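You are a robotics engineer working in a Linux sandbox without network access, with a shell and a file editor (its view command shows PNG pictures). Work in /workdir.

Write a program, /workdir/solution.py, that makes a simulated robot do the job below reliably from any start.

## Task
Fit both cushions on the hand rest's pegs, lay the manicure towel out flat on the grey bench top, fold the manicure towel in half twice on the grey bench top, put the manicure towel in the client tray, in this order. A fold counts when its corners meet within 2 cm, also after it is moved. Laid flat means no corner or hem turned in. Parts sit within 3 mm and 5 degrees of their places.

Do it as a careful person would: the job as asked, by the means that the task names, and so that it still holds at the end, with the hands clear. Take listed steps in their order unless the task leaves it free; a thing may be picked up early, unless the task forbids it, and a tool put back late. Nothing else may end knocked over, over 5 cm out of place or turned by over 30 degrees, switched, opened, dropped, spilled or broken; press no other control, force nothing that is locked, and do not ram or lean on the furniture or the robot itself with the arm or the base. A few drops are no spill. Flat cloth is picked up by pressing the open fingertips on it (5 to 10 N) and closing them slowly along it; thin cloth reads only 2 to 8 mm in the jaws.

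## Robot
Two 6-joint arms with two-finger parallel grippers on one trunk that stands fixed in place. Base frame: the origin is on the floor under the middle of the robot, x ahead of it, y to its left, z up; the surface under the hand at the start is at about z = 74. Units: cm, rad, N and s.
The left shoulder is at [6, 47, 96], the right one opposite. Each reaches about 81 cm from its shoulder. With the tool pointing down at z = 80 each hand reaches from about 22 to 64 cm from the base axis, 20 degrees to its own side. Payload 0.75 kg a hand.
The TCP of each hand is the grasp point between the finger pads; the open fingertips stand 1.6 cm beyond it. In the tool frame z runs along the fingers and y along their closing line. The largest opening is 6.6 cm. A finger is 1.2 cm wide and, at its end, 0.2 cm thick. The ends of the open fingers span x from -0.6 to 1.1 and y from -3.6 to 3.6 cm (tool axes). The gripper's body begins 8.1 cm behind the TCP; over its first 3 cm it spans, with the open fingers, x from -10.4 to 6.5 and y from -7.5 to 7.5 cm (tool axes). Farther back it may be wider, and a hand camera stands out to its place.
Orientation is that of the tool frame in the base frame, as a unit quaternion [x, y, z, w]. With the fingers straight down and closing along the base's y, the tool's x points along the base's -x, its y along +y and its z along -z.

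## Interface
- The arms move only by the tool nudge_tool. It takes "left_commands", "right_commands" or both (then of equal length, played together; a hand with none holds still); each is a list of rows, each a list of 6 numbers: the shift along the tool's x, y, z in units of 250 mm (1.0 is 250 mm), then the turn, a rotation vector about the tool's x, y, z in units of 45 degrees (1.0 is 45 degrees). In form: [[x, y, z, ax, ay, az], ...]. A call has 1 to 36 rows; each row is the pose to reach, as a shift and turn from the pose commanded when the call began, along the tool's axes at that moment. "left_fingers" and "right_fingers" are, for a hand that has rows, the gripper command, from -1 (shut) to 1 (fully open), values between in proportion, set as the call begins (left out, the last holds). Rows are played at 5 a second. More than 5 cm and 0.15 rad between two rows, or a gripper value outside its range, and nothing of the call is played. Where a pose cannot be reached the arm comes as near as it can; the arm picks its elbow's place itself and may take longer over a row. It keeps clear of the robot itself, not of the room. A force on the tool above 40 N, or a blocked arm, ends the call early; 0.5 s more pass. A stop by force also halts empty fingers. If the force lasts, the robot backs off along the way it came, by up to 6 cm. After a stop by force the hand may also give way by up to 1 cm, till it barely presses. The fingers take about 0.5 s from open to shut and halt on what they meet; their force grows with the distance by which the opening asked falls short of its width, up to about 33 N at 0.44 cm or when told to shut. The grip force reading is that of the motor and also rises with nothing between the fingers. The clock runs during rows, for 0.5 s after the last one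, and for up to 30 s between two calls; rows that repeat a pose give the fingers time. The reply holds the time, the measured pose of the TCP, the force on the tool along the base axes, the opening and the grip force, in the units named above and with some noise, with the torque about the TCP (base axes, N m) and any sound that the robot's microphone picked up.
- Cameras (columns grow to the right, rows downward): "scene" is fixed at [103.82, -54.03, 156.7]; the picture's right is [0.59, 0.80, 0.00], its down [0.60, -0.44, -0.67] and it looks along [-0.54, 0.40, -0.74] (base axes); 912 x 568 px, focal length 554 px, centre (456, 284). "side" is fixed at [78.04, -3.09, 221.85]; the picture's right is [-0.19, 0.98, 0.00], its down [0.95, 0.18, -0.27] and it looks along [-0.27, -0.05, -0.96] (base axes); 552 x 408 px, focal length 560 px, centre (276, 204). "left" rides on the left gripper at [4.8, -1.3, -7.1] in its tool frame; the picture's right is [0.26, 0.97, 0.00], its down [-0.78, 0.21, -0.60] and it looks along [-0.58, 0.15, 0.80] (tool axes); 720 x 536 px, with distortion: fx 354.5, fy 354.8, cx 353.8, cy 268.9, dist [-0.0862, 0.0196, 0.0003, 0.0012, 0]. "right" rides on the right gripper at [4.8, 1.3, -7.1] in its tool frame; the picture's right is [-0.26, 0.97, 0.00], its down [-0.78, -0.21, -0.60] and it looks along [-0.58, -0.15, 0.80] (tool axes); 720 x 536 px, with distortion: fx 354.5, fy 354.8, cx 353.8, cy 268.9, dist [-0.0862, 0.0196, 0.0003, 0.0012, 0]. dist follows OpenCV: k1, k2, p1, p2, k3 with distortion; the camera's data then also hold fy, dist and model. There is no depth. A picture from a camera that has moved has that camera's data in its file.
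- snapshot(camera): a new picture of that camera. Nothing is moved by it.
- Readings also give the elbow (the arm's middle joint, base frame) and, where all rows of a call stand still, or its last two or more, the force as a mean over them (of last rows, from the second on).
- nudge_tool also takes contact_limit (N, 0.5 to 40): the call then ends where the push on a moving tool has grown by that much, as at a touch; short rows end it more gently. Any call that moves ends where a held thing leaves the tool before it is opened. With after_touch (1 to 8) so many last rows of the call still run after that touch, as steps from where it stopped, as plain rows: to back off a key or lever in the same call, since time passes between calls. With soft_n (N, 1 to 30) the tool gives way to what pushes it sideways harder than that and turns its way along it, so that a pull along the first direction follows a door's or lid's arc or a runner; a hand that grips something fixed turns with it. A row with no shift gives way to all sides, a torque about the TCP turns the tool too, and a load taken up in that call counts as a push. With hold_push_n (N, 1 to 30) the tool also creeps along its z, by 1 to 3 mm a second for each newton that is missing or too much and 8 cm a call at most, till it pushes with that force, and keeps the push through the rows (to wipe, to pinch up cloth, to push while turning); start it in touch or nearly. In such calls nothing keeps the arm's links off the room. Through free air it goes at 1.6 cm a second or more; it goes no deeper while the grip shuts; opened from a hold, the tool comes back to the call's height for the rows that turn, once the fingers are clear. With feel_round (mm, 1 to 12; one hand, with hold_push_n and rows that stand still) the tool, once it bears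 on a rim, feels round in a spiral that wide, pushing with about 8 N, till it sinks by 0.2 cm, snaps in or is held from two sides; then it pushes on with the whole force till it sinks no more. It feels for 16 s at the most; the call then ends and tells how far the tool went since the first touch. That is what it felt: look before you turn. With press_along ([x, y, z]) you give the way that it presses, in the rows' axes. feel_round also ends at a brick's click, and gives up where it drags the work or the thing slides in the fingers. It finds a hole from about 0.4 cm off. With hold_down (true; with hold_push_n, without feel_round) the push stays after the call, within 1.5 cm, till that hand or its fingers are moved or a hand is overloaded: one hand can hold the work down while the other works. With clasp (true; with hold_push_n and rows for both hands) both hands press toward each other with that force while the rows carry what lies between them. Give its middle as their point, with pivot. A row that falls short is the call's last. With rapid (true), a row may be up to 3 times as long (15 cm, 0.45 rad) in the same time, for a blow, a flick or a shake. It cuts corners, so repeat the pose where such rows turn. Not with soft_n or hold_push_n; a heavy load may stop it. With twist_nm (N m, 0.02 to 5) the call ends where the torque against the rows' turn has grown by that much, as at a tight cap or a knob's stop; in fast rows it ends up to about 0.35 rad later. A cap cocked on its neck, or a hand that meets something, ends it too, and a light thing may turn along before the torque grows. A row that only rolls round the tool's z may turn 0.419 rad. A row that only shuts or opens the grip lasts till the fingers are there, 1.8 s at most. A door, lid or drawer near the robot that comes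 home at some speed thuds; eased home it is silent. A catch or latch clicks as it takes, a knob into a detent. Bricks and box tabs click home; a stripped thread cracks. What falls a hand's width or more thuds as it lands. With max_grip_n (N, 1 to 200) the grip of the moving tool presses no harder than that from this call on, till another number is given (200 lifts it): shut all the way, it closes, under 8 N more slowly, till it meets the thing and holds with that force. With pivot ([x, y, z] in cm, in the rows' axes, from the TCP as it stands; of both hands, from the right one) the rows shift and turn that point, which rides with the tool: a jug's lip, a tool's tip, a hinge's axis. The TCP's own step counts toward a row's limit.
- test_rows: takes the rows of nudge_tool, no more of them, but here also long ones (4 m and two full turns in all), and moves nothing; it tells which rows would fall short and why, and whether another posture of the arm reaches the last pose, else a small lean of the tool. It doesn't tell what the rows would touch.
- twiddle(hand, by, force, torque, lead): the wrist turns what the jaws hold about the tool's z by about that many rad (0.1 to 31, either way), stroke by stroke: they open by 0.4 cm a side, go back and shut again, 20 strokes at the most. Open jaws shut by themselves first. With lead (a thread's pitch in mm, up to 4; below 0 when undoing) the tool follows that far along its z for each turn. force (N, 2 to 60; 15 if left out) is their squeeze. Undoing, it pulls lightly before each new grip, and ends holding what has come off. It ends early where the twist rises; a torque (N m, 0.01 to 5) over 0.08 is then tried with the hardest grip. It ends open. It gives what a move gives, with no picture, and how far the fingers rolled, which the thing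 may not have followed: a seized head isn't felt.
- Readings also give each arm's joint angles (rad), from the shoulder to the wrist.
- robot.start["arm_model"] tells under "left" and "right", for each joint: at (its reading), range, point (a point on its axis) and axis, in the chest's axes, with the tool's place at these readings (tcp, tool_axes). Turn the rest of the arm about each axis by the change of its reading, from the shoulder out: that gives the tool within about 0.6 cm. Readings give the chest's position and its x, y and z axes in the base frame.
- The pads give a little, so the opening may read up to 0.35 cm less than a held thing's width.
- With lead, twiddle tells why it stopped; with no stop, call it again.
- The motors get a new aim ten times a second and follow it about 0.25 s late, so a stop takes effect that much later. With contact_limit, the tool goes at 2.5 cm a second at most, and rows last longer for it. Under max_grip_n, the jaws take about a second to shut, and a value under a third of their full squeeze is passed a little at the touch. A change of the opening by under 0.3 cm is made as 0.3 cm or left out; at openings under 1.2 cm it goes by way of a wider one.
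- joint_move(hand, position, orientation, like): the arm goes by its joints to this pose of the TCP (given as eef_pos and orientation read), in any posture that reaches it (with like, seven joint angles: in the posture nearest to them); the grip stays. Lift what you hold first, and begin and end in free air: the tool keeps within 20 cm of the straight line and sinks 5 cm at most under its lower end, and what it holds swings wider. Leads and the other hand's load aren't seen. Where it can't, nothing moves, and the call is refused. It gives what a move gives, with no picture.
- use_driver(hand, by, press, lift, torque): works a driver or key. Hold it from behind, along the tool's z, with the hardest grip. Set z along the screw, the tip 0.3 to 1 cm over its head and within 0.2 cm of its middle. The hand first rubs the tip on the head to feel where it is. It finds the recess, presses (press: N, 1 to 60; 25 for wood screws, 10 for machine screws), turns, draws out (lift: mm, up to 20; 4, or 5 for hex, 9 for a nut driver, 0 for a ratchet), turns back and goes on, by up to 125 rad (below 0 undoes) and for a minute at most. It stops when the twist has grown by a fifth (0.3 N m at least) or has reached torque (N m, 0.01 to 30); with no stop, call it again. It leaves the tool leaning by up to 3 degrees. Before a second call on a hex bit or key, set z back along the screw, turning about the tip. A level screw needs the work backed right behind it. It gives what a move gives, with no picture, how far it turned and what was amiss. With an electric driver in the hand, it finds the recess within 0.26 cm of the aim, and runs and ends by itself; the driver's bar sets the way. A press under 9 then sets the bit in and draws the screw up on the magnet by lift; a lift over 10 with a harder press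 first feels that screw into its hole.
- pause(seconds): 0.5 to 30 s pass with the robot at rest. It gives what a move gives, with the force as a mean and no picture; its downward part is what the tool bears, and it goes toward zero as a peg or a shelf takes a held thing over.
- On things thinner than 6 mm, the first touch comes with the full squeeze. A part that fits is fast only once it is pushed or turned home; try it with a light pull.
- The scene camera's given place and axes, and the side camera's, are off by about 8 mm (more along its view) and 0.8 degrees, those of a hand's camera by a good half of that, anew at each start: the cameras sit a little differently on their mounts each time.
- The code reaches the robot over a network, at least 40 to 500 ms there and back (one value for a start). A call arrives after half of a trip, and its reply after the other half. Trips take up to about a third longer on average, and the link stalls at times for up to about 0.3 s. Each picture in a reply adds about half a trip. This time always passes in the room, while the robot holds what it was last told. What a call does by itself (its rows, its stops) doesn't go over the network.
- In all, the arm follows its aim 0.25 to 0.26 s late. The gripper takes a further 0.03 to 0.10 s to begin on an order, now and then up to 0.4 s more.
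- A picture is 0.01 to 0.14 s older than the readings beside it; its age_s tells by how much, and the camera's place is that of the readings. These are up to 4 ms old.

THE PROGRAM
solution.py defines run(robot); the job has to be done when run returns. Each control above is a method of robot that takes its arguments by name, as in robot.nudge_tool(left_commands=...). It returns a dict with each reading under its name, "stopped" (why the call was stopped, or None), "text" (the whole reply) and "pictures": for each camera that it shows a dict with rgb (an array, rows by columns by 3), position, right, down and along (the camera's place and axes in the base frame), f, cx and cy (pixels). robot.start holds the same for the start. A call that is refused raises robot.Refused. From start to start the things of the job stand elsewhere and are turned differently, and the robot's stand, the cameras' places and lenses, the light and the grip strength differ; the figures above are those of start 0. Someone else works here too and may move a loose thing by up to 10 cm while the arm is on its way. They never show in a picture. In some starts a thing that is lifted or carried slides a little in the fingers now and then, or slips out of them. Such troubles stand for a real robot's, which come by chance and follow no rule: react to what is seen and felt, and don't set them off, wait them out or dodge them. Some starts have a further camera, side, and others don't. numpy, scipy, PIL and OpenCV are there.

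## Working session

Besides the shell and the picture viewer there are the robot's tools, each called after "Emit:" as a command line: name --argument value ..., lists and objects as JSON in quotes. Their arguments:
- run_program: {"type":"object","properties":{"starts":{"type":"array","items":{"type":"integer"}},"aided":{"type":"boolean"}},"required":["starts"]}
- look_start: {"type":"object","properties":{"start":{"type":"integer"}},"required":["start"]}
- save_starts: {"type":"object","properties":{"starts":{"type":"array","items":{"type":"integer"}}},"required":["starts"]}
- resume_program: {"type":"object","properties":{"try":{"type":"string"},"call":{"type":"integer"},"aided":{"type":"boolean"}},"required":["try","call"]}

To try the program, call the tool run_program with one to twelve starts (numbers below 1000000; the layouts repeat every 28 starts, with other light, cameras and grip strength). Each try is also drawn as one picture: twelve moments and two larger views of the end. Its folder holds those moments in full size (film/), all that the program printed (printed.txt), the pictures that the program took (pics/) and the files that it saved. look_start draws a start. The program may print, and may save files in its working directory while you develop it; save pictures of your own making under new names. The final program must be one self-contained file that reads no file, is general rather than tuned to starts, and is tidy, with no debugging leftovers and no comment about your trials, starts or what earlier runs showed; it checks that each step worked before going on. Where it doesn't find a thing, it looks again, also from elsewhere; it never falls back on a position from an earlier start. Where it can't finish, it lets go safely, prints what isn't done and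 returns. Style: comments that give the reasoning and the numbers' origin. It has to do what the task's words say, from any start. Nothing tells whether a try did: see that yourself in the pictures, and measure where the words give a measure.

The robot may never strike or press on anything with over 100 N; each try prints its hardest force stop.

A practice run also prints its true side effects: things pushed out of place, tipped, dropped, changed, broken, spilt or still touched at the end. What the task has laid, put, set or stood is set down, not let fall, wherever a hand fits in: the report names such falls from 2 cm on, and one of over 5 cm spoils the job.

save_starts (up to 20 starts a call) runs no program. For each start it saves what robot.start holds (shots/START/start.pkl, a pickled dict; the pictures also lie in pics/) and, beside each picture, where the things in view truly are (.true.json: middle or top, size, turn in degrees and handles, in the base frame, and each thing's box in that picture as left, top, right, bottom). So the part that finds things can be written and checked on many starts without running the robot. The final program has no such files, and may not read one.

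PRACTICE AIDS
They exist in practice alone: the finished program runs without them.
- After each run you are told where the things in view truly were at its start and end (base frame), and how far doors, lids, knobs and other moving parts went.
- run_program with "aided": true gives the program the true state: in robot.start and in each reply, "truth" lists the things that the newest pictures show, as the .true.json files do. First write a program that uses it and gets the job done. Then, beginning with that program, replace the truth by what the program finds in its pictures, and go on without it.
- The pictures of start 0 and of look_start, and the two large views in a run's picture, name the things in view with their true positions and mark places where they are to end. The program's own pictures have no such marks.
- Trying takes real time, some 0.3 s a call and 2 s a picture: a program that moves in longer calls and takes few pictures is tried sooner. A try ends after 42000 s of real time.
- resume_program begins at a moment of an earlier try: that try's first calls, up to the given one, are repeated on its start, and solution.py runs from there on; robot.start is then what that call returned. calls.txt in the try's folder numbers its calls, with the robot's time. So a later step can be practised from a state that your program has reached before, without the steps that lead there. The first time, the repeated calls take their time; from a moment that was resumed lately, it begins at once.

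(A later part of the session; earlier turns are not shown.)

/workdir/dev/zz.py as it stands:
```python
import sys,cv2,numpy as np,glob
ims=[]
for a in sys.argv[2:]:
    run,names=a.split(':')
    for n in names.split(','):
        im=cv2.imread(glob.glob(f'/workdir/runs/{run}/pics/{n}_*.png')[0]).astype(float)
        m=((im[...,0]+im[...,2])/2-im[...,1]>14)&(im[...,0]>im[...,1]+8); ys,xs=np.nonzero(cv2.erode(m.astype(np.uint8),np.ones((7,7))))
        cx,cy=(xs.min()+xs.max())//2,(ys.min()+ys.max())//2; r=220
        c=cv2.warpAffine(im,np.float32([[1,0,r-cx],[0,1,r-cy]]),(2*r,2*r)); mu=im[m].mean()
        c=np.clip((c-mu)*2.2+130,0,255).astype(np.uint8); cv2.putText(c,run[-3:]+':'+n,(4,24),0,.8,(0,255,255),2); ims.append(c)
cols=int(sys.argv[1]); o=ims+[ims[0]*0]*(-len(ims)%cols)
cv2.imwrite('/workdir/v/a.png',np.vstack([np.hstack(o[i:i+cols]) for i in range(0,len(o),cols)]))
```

View /workdir/v/b1.png

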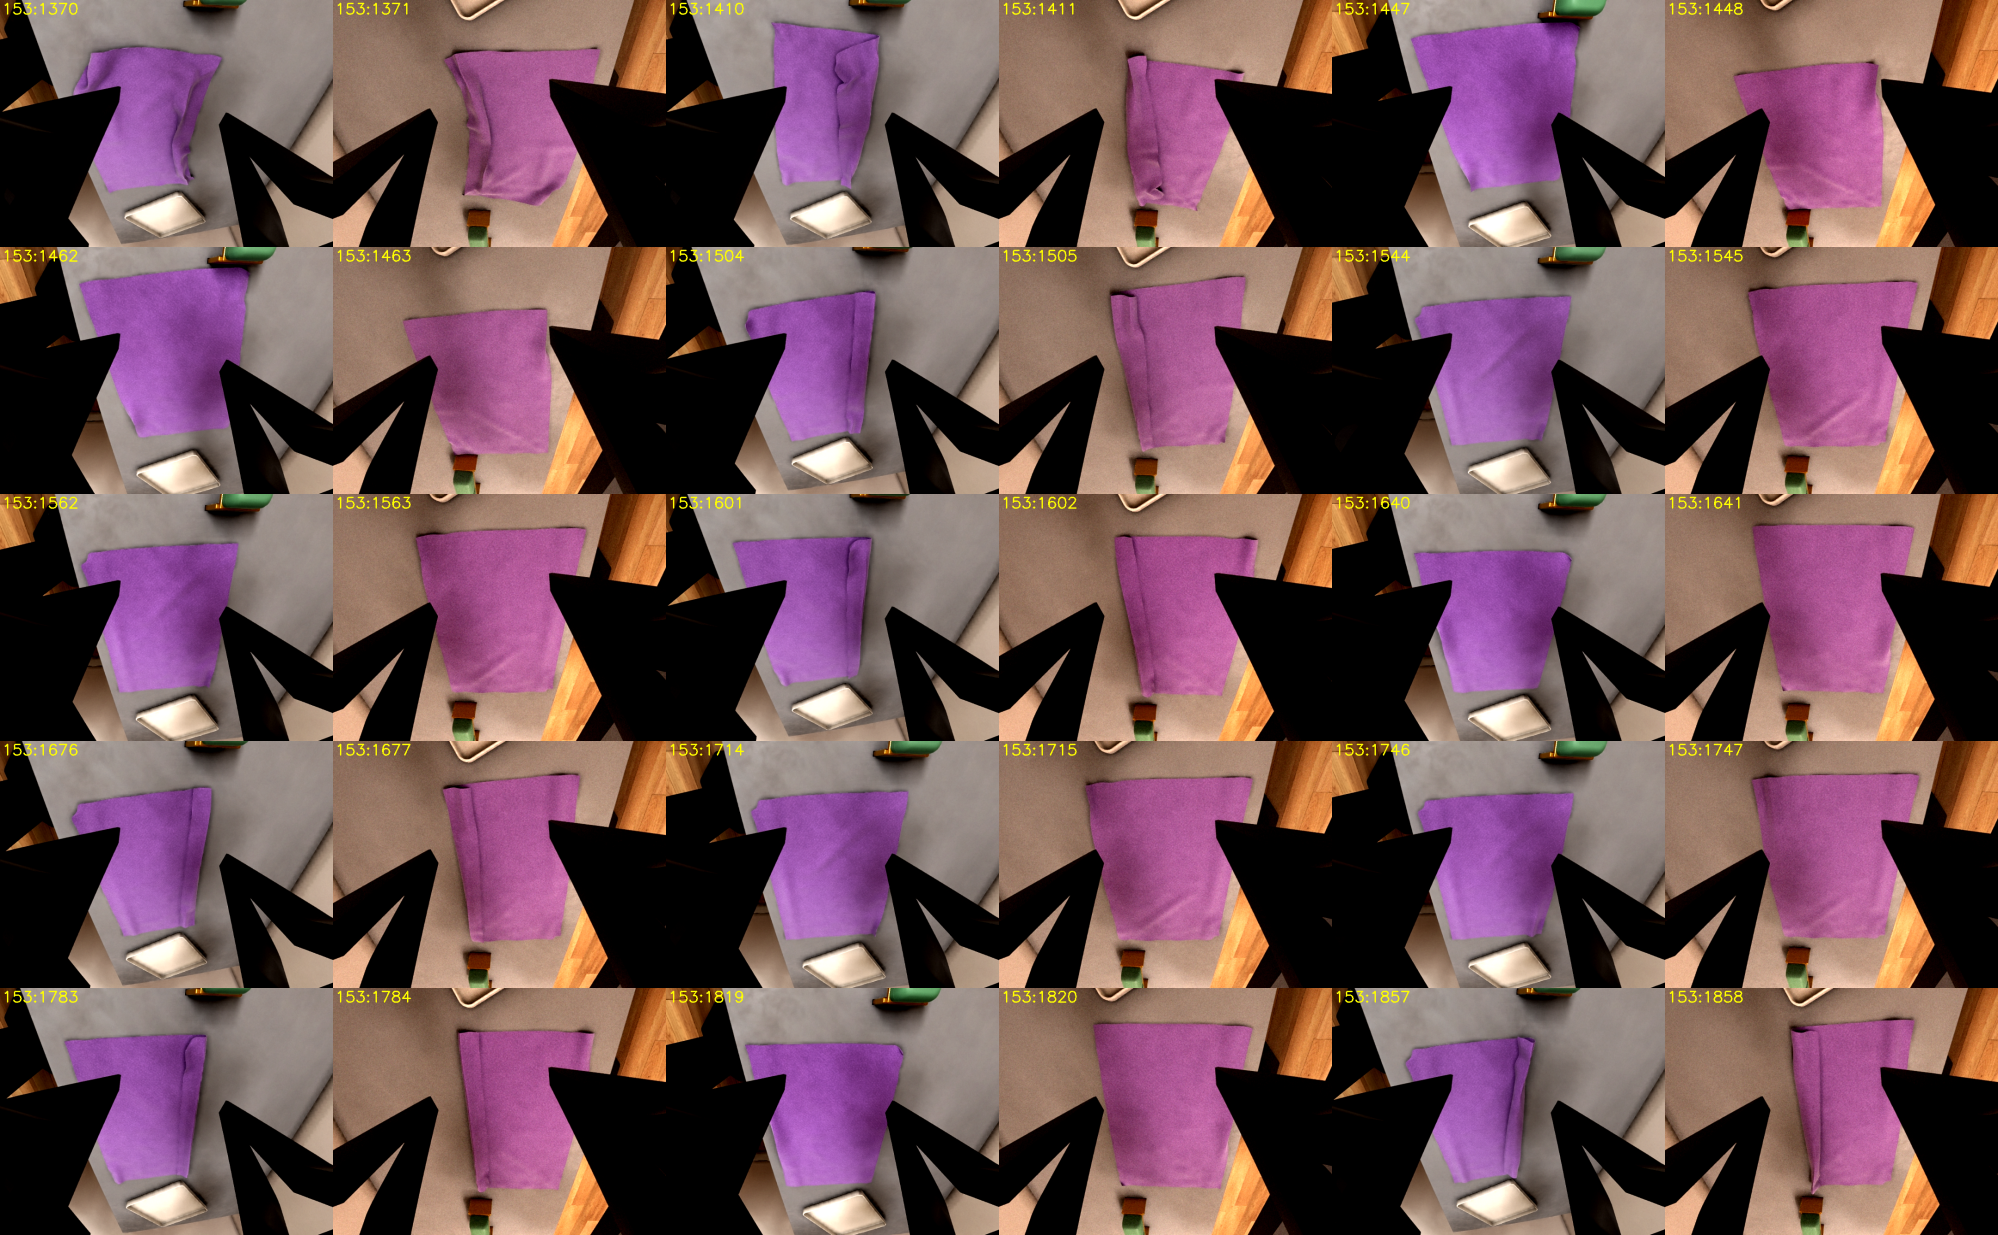

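View /workdir/v/b2.png

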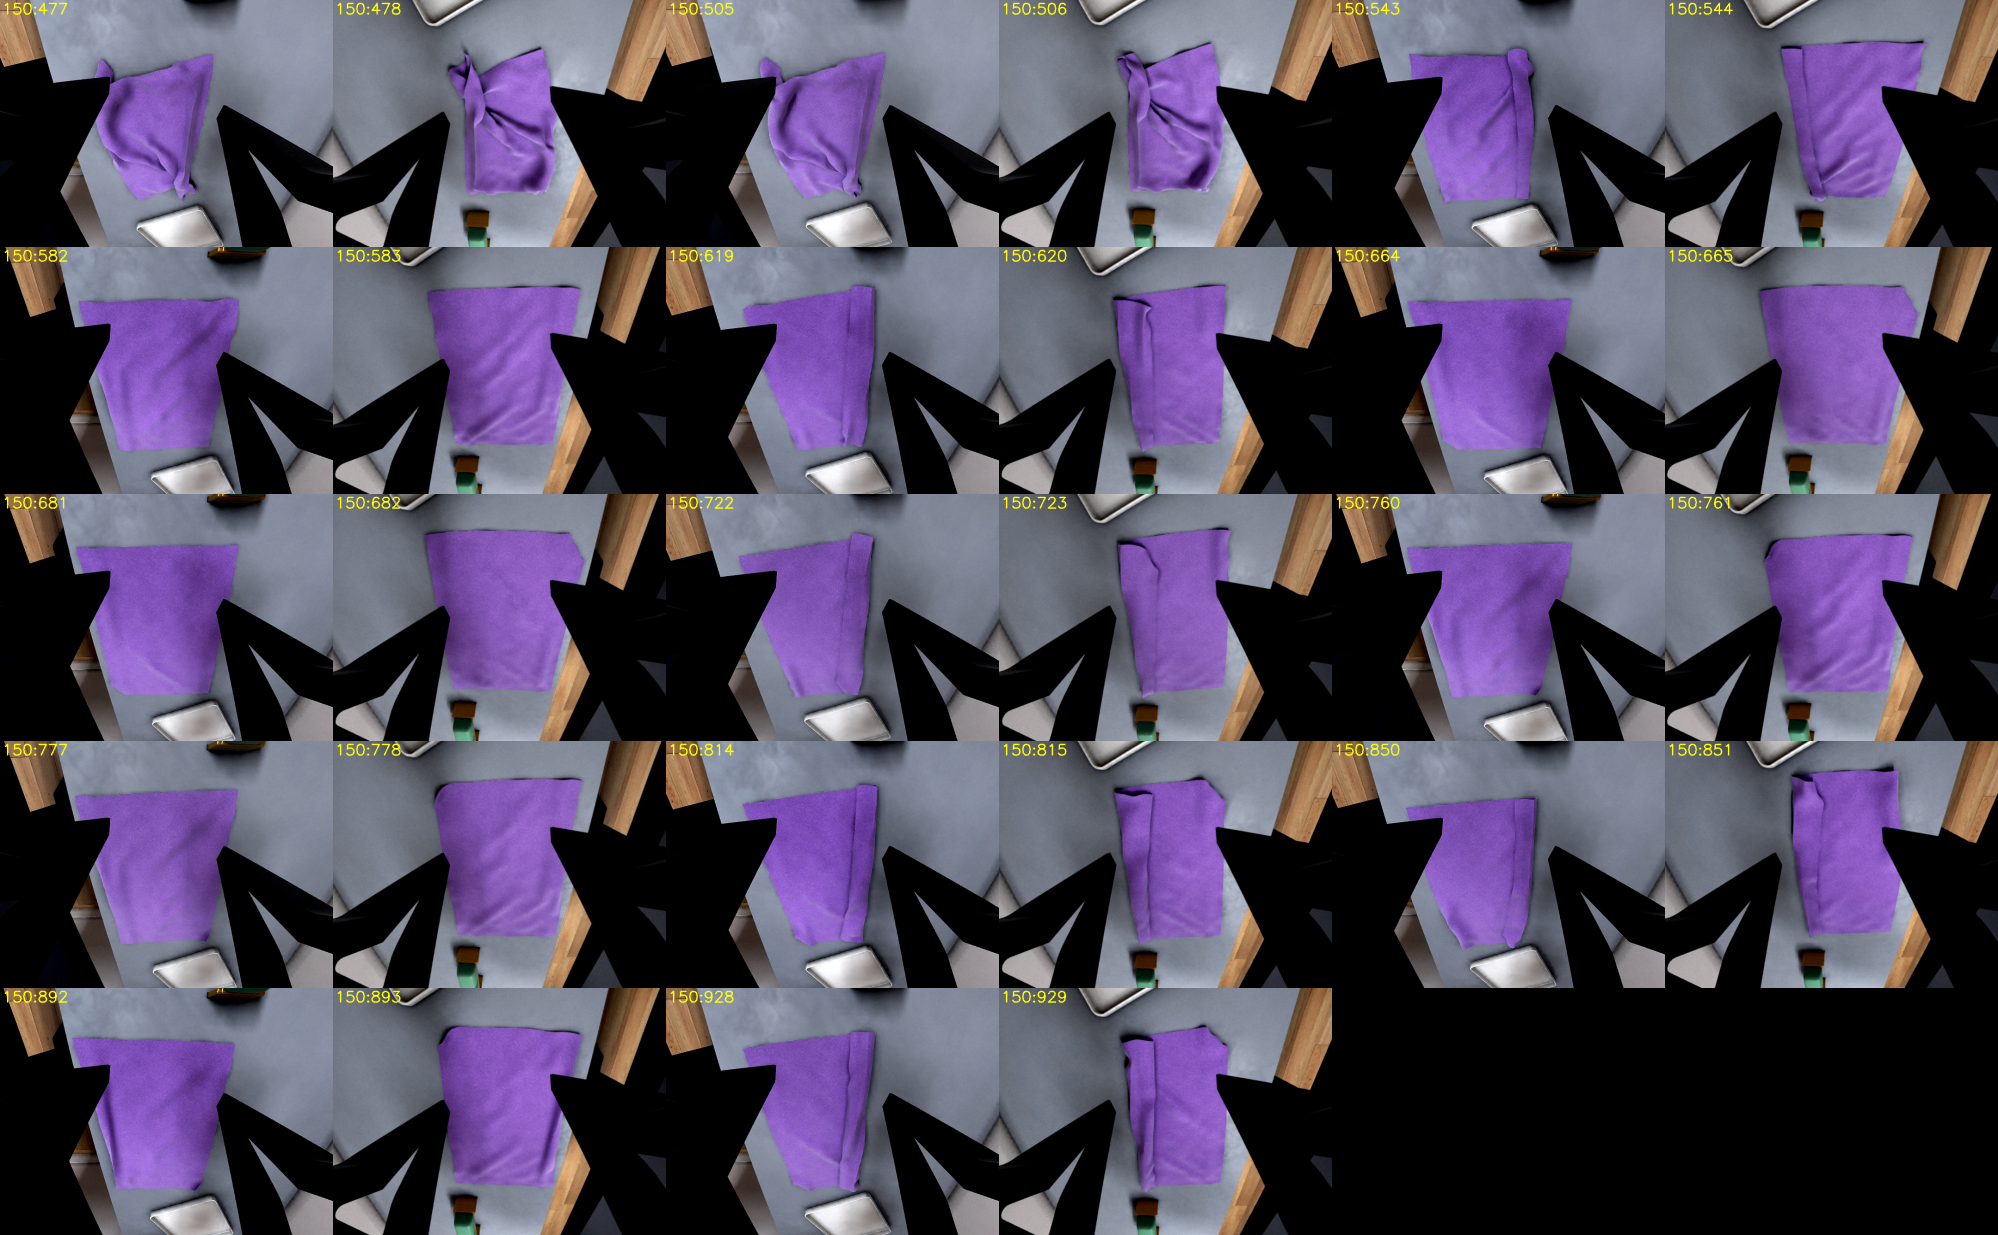

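View /workdir/v/b3.png

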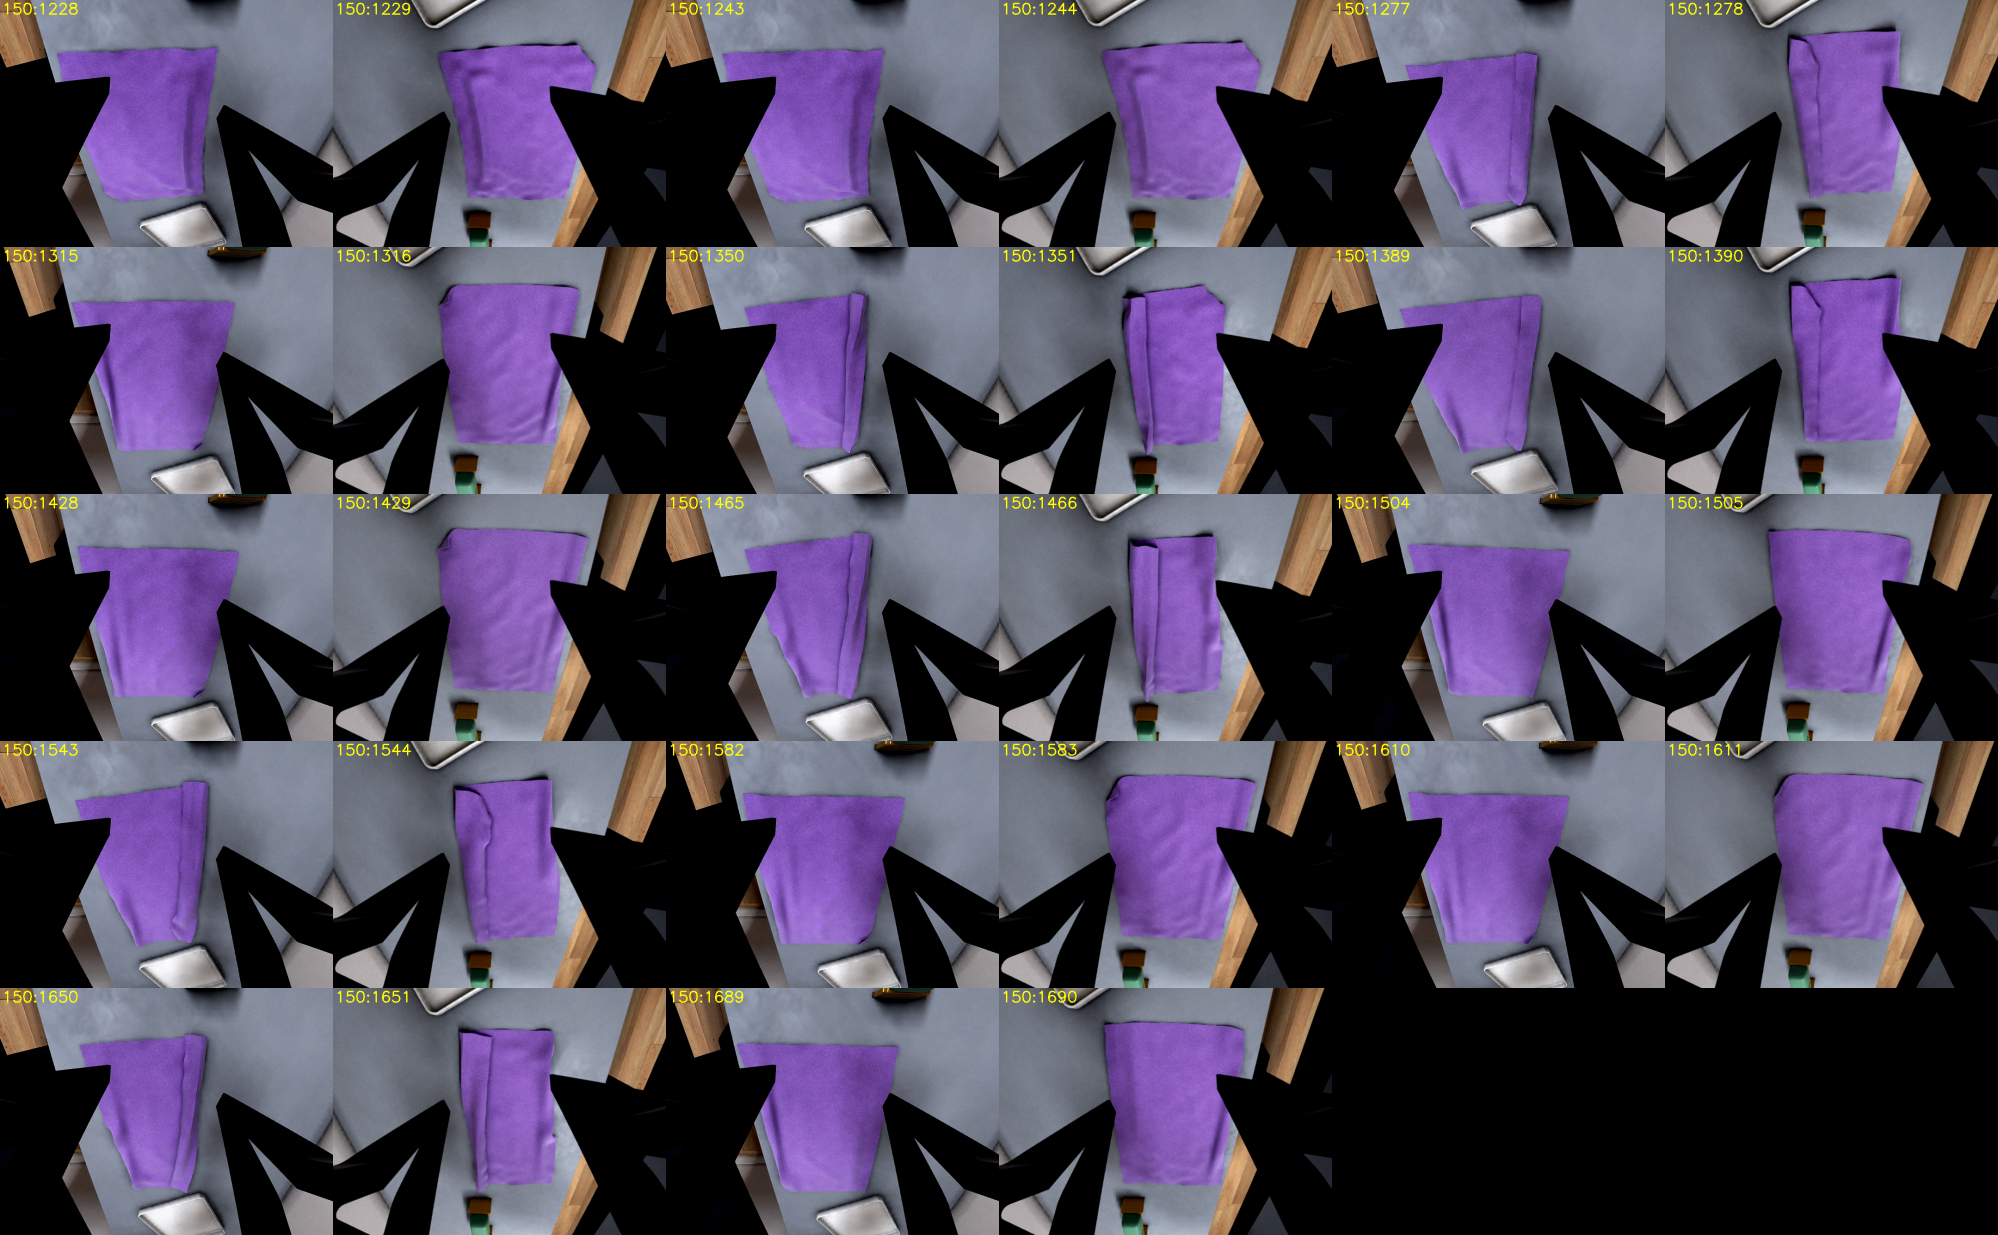

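View /workdir/v/b4.png

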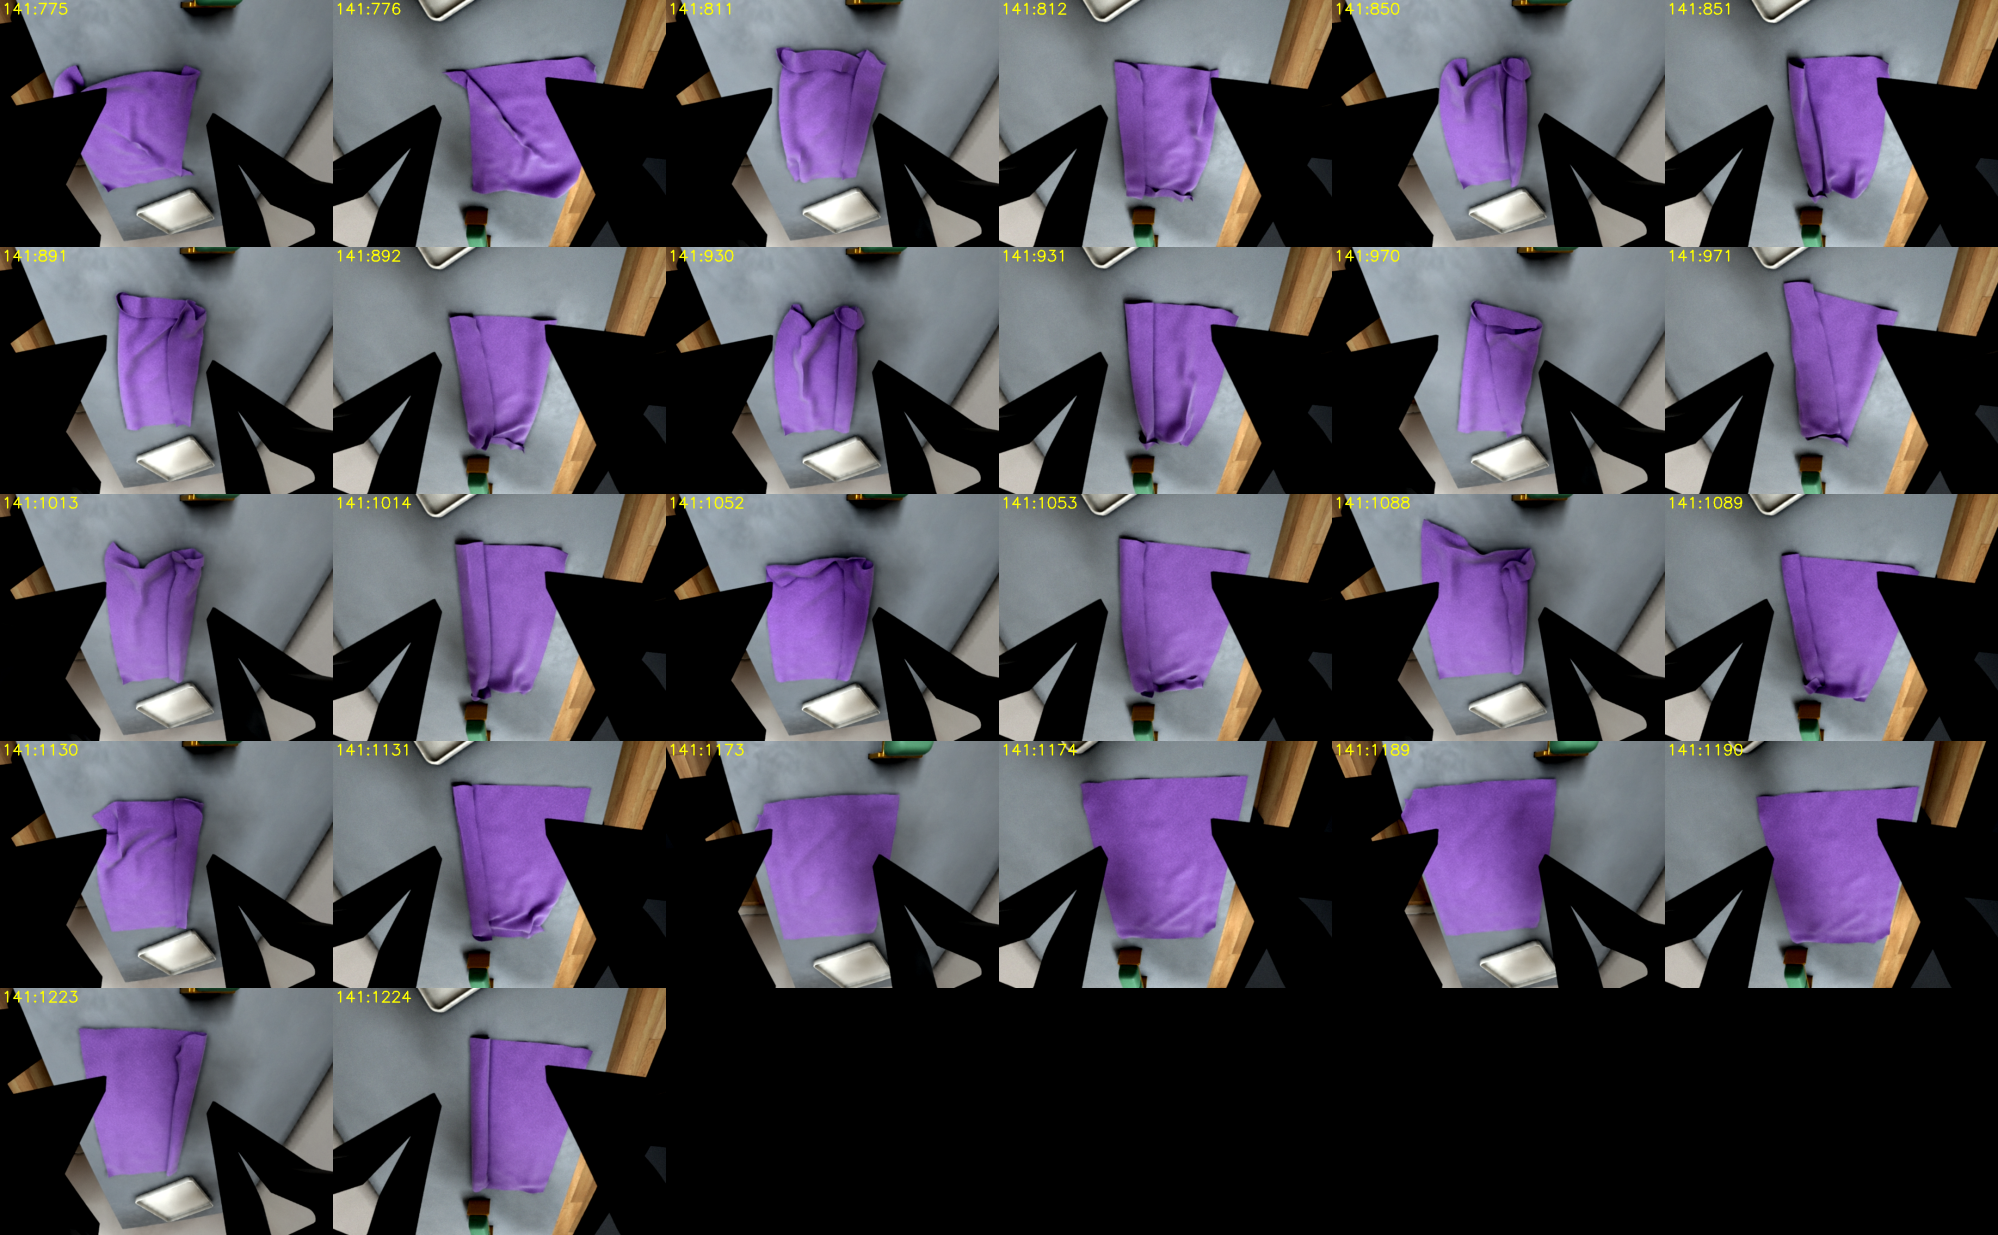

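View /workdir/v/b5.png

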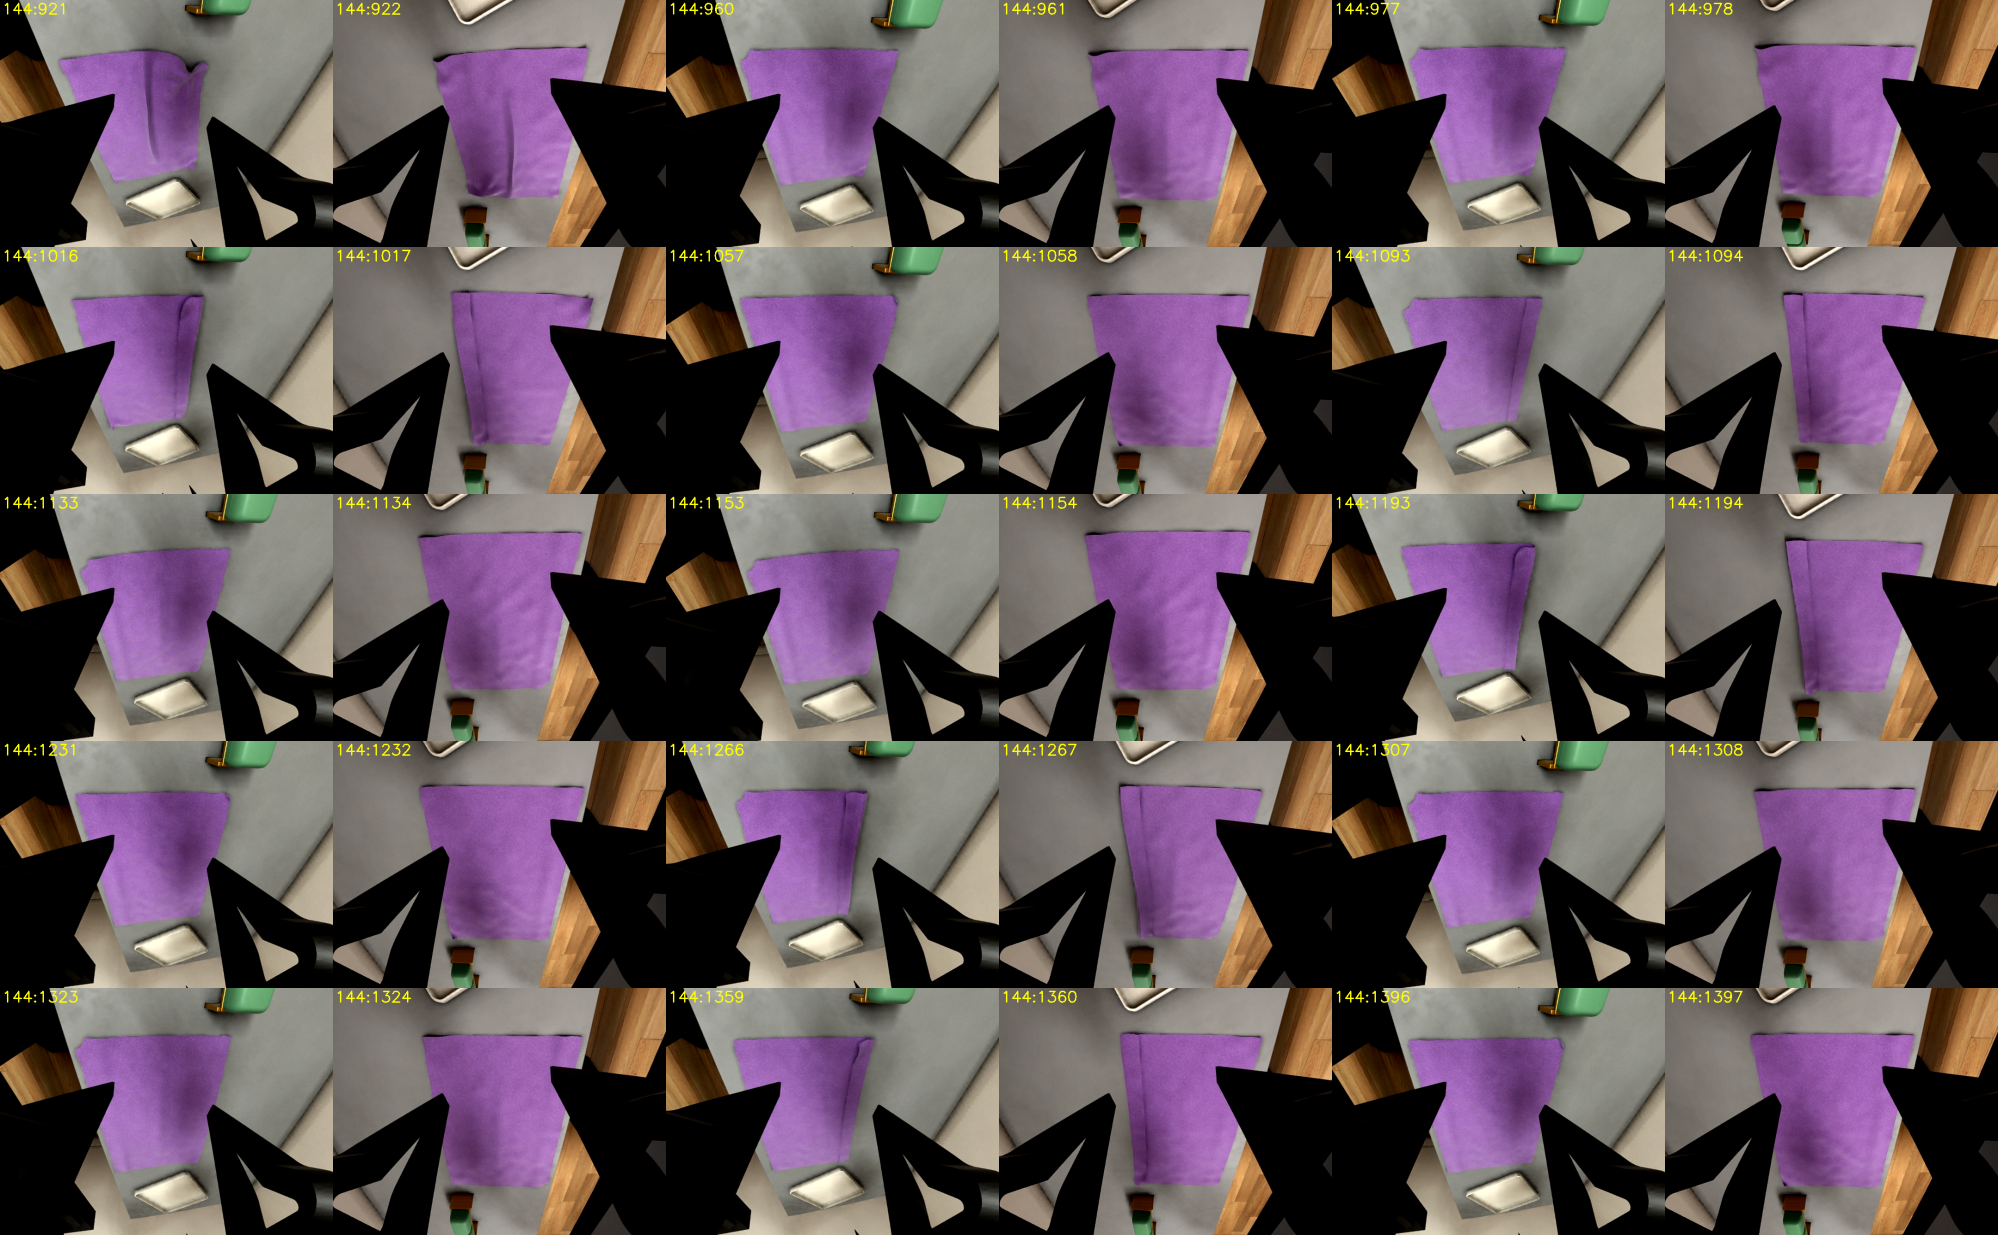

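```bash
cd /workdir; python3 - <<'E'
import glob,os,re
for d in sorted(glob.glob('runs/095_start*')+glob.glob('runs/096_start*')):
    P=sorted((int(os.path.basename(f).split('_')[0]),os.path.basename(f).split('_')[1][:-4]) for f in glob.glob(d+'/pics/*.png'))
    T={int(l.split()[0]):float(l.split()[1]) for l in open(d+'/calls.txt') if l[0].isdigit()}
    pairs=[P[i][0] for i in range(len(P)-1) if P[i][1]=='left' and P[i+1][1]=='right' and P[i+1][0]==P[i][0]+1]
    groups=[]
    for p in pairs:
        if groups and p-groups[-1][-1]<60: groups[-1].append(p)
        else: groups.append([p])
    out=[]
    for g in groups:
        nxt=[x for x in P if x[0]>g[-1]+1][:4]
        lays=1+sum(b-a>=27 for a,b in zip(g,g[1:]))
        out.append(f"[{lays} surveys after lays, {T.get(g[0],0):.0f}-{T.get(g[-1],0):.0f}s last {g[-1]} next {' '.join(str(a)+b[0] for a,b in nxt)}]")
    print(d[5:],*out,sep='\n    ')
E
```

```text
095_start101
    [9 surveys after lays, 680-1267s last 719 next 762r 781r 783r 785r]
095_start104
    [5 surveys after lays, 710-1104s last 566 next 615r 633r 636r 638r]
095_start106
    [5 surveys after lays, 406-686s last 432 next 481r 500r 502r 504r]
095_start109
    [6 surveys after lays, 414-744s last 455 next 501r 520r 522r 524r]
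095_start112
    [3 surveys after lays, 445-565s last 376 next 424r 444r 447s 450l]
    [9 surveys after lays, 943-0s last 895 next 932s 934r 937s 944r]
095_start116
    [4 surveys after lays, 670-0s last 544 next 548s 550r 553s 560r]
095_start119
    [4 surveys after lays, 535-748s last 452 next 499r 518r 520r 522r]
095_start126
    [5 surveys after lays, 426-687s last 411 next 458r 477r 479r 481r]
096_start140
    [5 surveys after lays, 571-881s last 473 next 515r 534r 536r 538r]
    [1 surveys after lays, 1473-1473s last 742 next 746s 749l 763r 766r]
    [3 surveys after lays, 1699-1847s last 925 next 929s 932l 945r 948r]
    [4 surveys after lays, 2068-2322s last 1163 next 1167s 1170l 1185r 1188r]
    [3 surveys after lays, 2619-2807s last 1397 next 1443r 1461r 1463r 1465r]
096_start141
    [6 surveys after lays, 648-1009s last 566 next 615r 634r 637s 640l]
    [12 surveys after lays, 1420-2227s last 1223 next 1262s 1265l 1279r 1282r]
    [3 surveys after lays, 2525-2707s last 1463 next 1511r 1528r 1530r 1532r]
096_start144
    [4 surveys after lays, 569-768s last 467 next 529r 547r 550s 553l]
    [3 surveys after lays, 1149-1300s last 740 next 786r 805r 808s 811l]
    [12 surveys after lays, 1639-2446s last 1396 next 1441s 1444l 1458r 1461r]
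    [3 surveys after lays, 2737-2860s last 1625 next 1706r 1723r 1726s 1728r]
096_start146
    [6 surveys after lays, 505-860s last 475 next 524r 543r 545r 547r]
096_start147
    [5 surveys after lays, 741-1020s last 561 next 607r 626r 628r 630r]
096_start150
    [12 surveys after lays, 842-1587s last 928 next 964s 967l 981r 984r]
    [13 surveys after lays, 2175-0s last 1689 next 1726s 1728r 1731s 1738r]
096_start153
    [6 surveys after lays, 640-1024s last 624 next 670r 688r 691s 694l]
    [7 surveys after lays, 1564-1978s last 1148 next 1192r 1210r 1213s 1216l]
    [13 surveys after lays, 2406-0s last 1857 next 1898s 1900r 1903s 1910r]
096_start154
    [3 surveys after lays, 514-668s last 338 next 383r 402r 404r 406r]
096_start159
    [4 surveys after lays, 511-730s last 391 next 479r 498r 502s 505l]
    [3 surveys after lays, 1263-1425s last 721 next 769r 788r 790r 792r]
096_start163
    [12 surveys after lays, 494-1179s last 703 next 744s 747l 761r 764r]
    [7 surveys after lays, 1456-1894s last 1101 next 1147r 1166r 1168r 1170r]
```

```bash
cd /workdir; python3 dev/zz.py 5 096_start140:534,1461 096_start141:634,1528 096_start144:547,805,1723 096_start153:688,1210 096_start159:498,788 096_start146:543 096_start147:626 096_start154:402 096_start163:1166; cp v/a.png v/b1.png;  python3 dev/zz.py 5 096_start140:515,1443 096_start141:615,1511 096_start144:529,786,1706 096_start153:670,1192 096_start159:479,769 096_start146:524 096_start147:607 096_start154:383 096_start163:1147; cp v/a.png v/b2.png; sed -n 1,85p src/87_fold.py | grep -v "# DEBUG"
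```

```text
# ---------------------------------------------------------------- folding
#
# Both hands pinch the line of a fold at its ends and lift it, so that the halves hang side by
# side with their hems level; then the doubled cloth is laid down like a single sheet.

# Pulled taut in the second fold, the outer layer creeps toward the open side by 0.5 cm or more.
# So the first fold is made this far beyond the middle, which leaves it short by twice as much.
FOLD_LEAD = 0.25
CORNER_GAP = 2.0    # given
TWO_LAYERS = 0.28   # a pinch of one layer reads up to 0.26 in the jaws, one of two from 0.3 on
STRIP_HALF = np.array([7.1, TOWEL_LONG / 2])
PACKET_HALF = np.array([7.15, TOWEL_LONG / 4])
STRIP_SPOTS = {"left": -5.8, "right": 5.25}     # 1.3 cm inside the fold, 1.1 inside the upper hem
TOW_INSET, TOW_TILT = 1.4, 0.52     # the grip on the last fold: how far inside it, and its tilt
RAIL = grid([-3, 3], [-7.5, 7.5], [-8.1])  # the widest part of a gripper, which carries its fingers


def fold_stations(rig, pinches, yaw, width):
    """A function for both hands' poses round a middle, the pinched line lying across `yaw`.

    Each tool may tip about that line, which does not change its pinch: by `tilt`, or as
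    near to that as the arm reaches with the gripper's body clear of the bench.
    """
    def station(xy, height, yaw=yaw, tilt=0, to_line=about_z(-yaw)):
        poses = {}
        for hand, pose in pinches.items():
            arm = rig.arms[hand]
            point = at_height(xy + side(hand) * width / 2 * direction(yaw + np.pi / 2), height)
            options = [tip_pose(point, about_z(yaw) @ about_y(-angle) @ to_line @ pose.R)
                       for angle in np.radians(sorted(range(-66, 67, 3), key=lambda a: abs(a - tilt)))]
            options = [p for p in options if p.apply(RAIL)[:, 2].min() > BENCH_Z + 1]
            enough = min(0.3, max(map(arm.ease, options)) - 0.05)
            poses[hand] = next(p for p in options if arm.ease(p) > enough)
        return poses
    return station


def lift_fold(rig, pinches, yaw, height, pull):
    """Lift the pinched line and pull it taut; the function for its stations."""
    middle = (rig.tips("left") + rig.tips("right"))[:2] / 2
    width = norm(pinches["left"].apply(TIP) - pinches["right"].apply(TIP))
    loose = fold_stations(rig, pinches, yaw, width)
    carry(rig, [loose(middle, 4), loose(middle, height - 1)], 1.5)
    carry(rig, [fold_stations(rig, pinches, yaw, width + pull)(middle, height)], 0.5)
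    rig.hold(HANDS, 3)
    check_hold(rig, HANDS)
    return fold_stations(rig, pinches, yaw, span(rig))


def strip_pinches(place, lean):
    """The poses that pinch a strip across its middle: left at the fold, right at the hems.

    The hands stand back to back, 10 degrees apart so that their cameras clear each other.
    """
    spots = {hand: at_height(placed(place, np.array([x, 0])), 0) for hand, x in STRIP_SPOTS.items()}
    return {"left": tip_pose(spots["left"], tool_axes(place[2] + np.pi, -lean - np.radians(10))),
            "right": tip_pose(spots["right"], tool_axes(place[2], lean))}


def best_strip_pinches(rig, place):
    """The poses for pinching a strip that are the easiest and most upright, and their score."""
    options = []
    for lean in np.radians([-5, 0, -10, 5, 10, 15, 20]):
        poses = strip_pinches(place, lean)
        # A command that presses lies about 1 cm nearer to the robot's stand than the tool.
        eases = [rig.arms[hand].ease(poses[hand].shifted([x, 0, 0])) for hand in HANDS for x in (0, -1)]
        options.append((min(0.4, *eases) - 0.8 * max(lean, 0), poses))
    return max(options, key=lambda option: option[0])


def place_for_strip(rig, room):
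    """Where the strip is best pinched.  That leaves little choice: a gripper has to fit in
    between it and the robot, and both hands have to reach its middle nearly upright.
    """
    middles = grid(np.arange(max(room.edge + 0.8, 29), max(room.edge + 2, 36), 0.4) + STRIP_HALF[0],
                   np.arange(room.sheet[1], -2, 0.6))
    middles = middles[(middles + STRIP_HALF + [1.3, 0.8] < room.rest).any(1)]
    if not len(middles):
        raise Failed("the hand rest leaves no room for folding")
    middle = max(middles, key=lambda xy: best_strip_pinches(rig, np.r_[xy, 0])[0] - 0.01 * xy[1])
    return np.r_[middle, 0]
```

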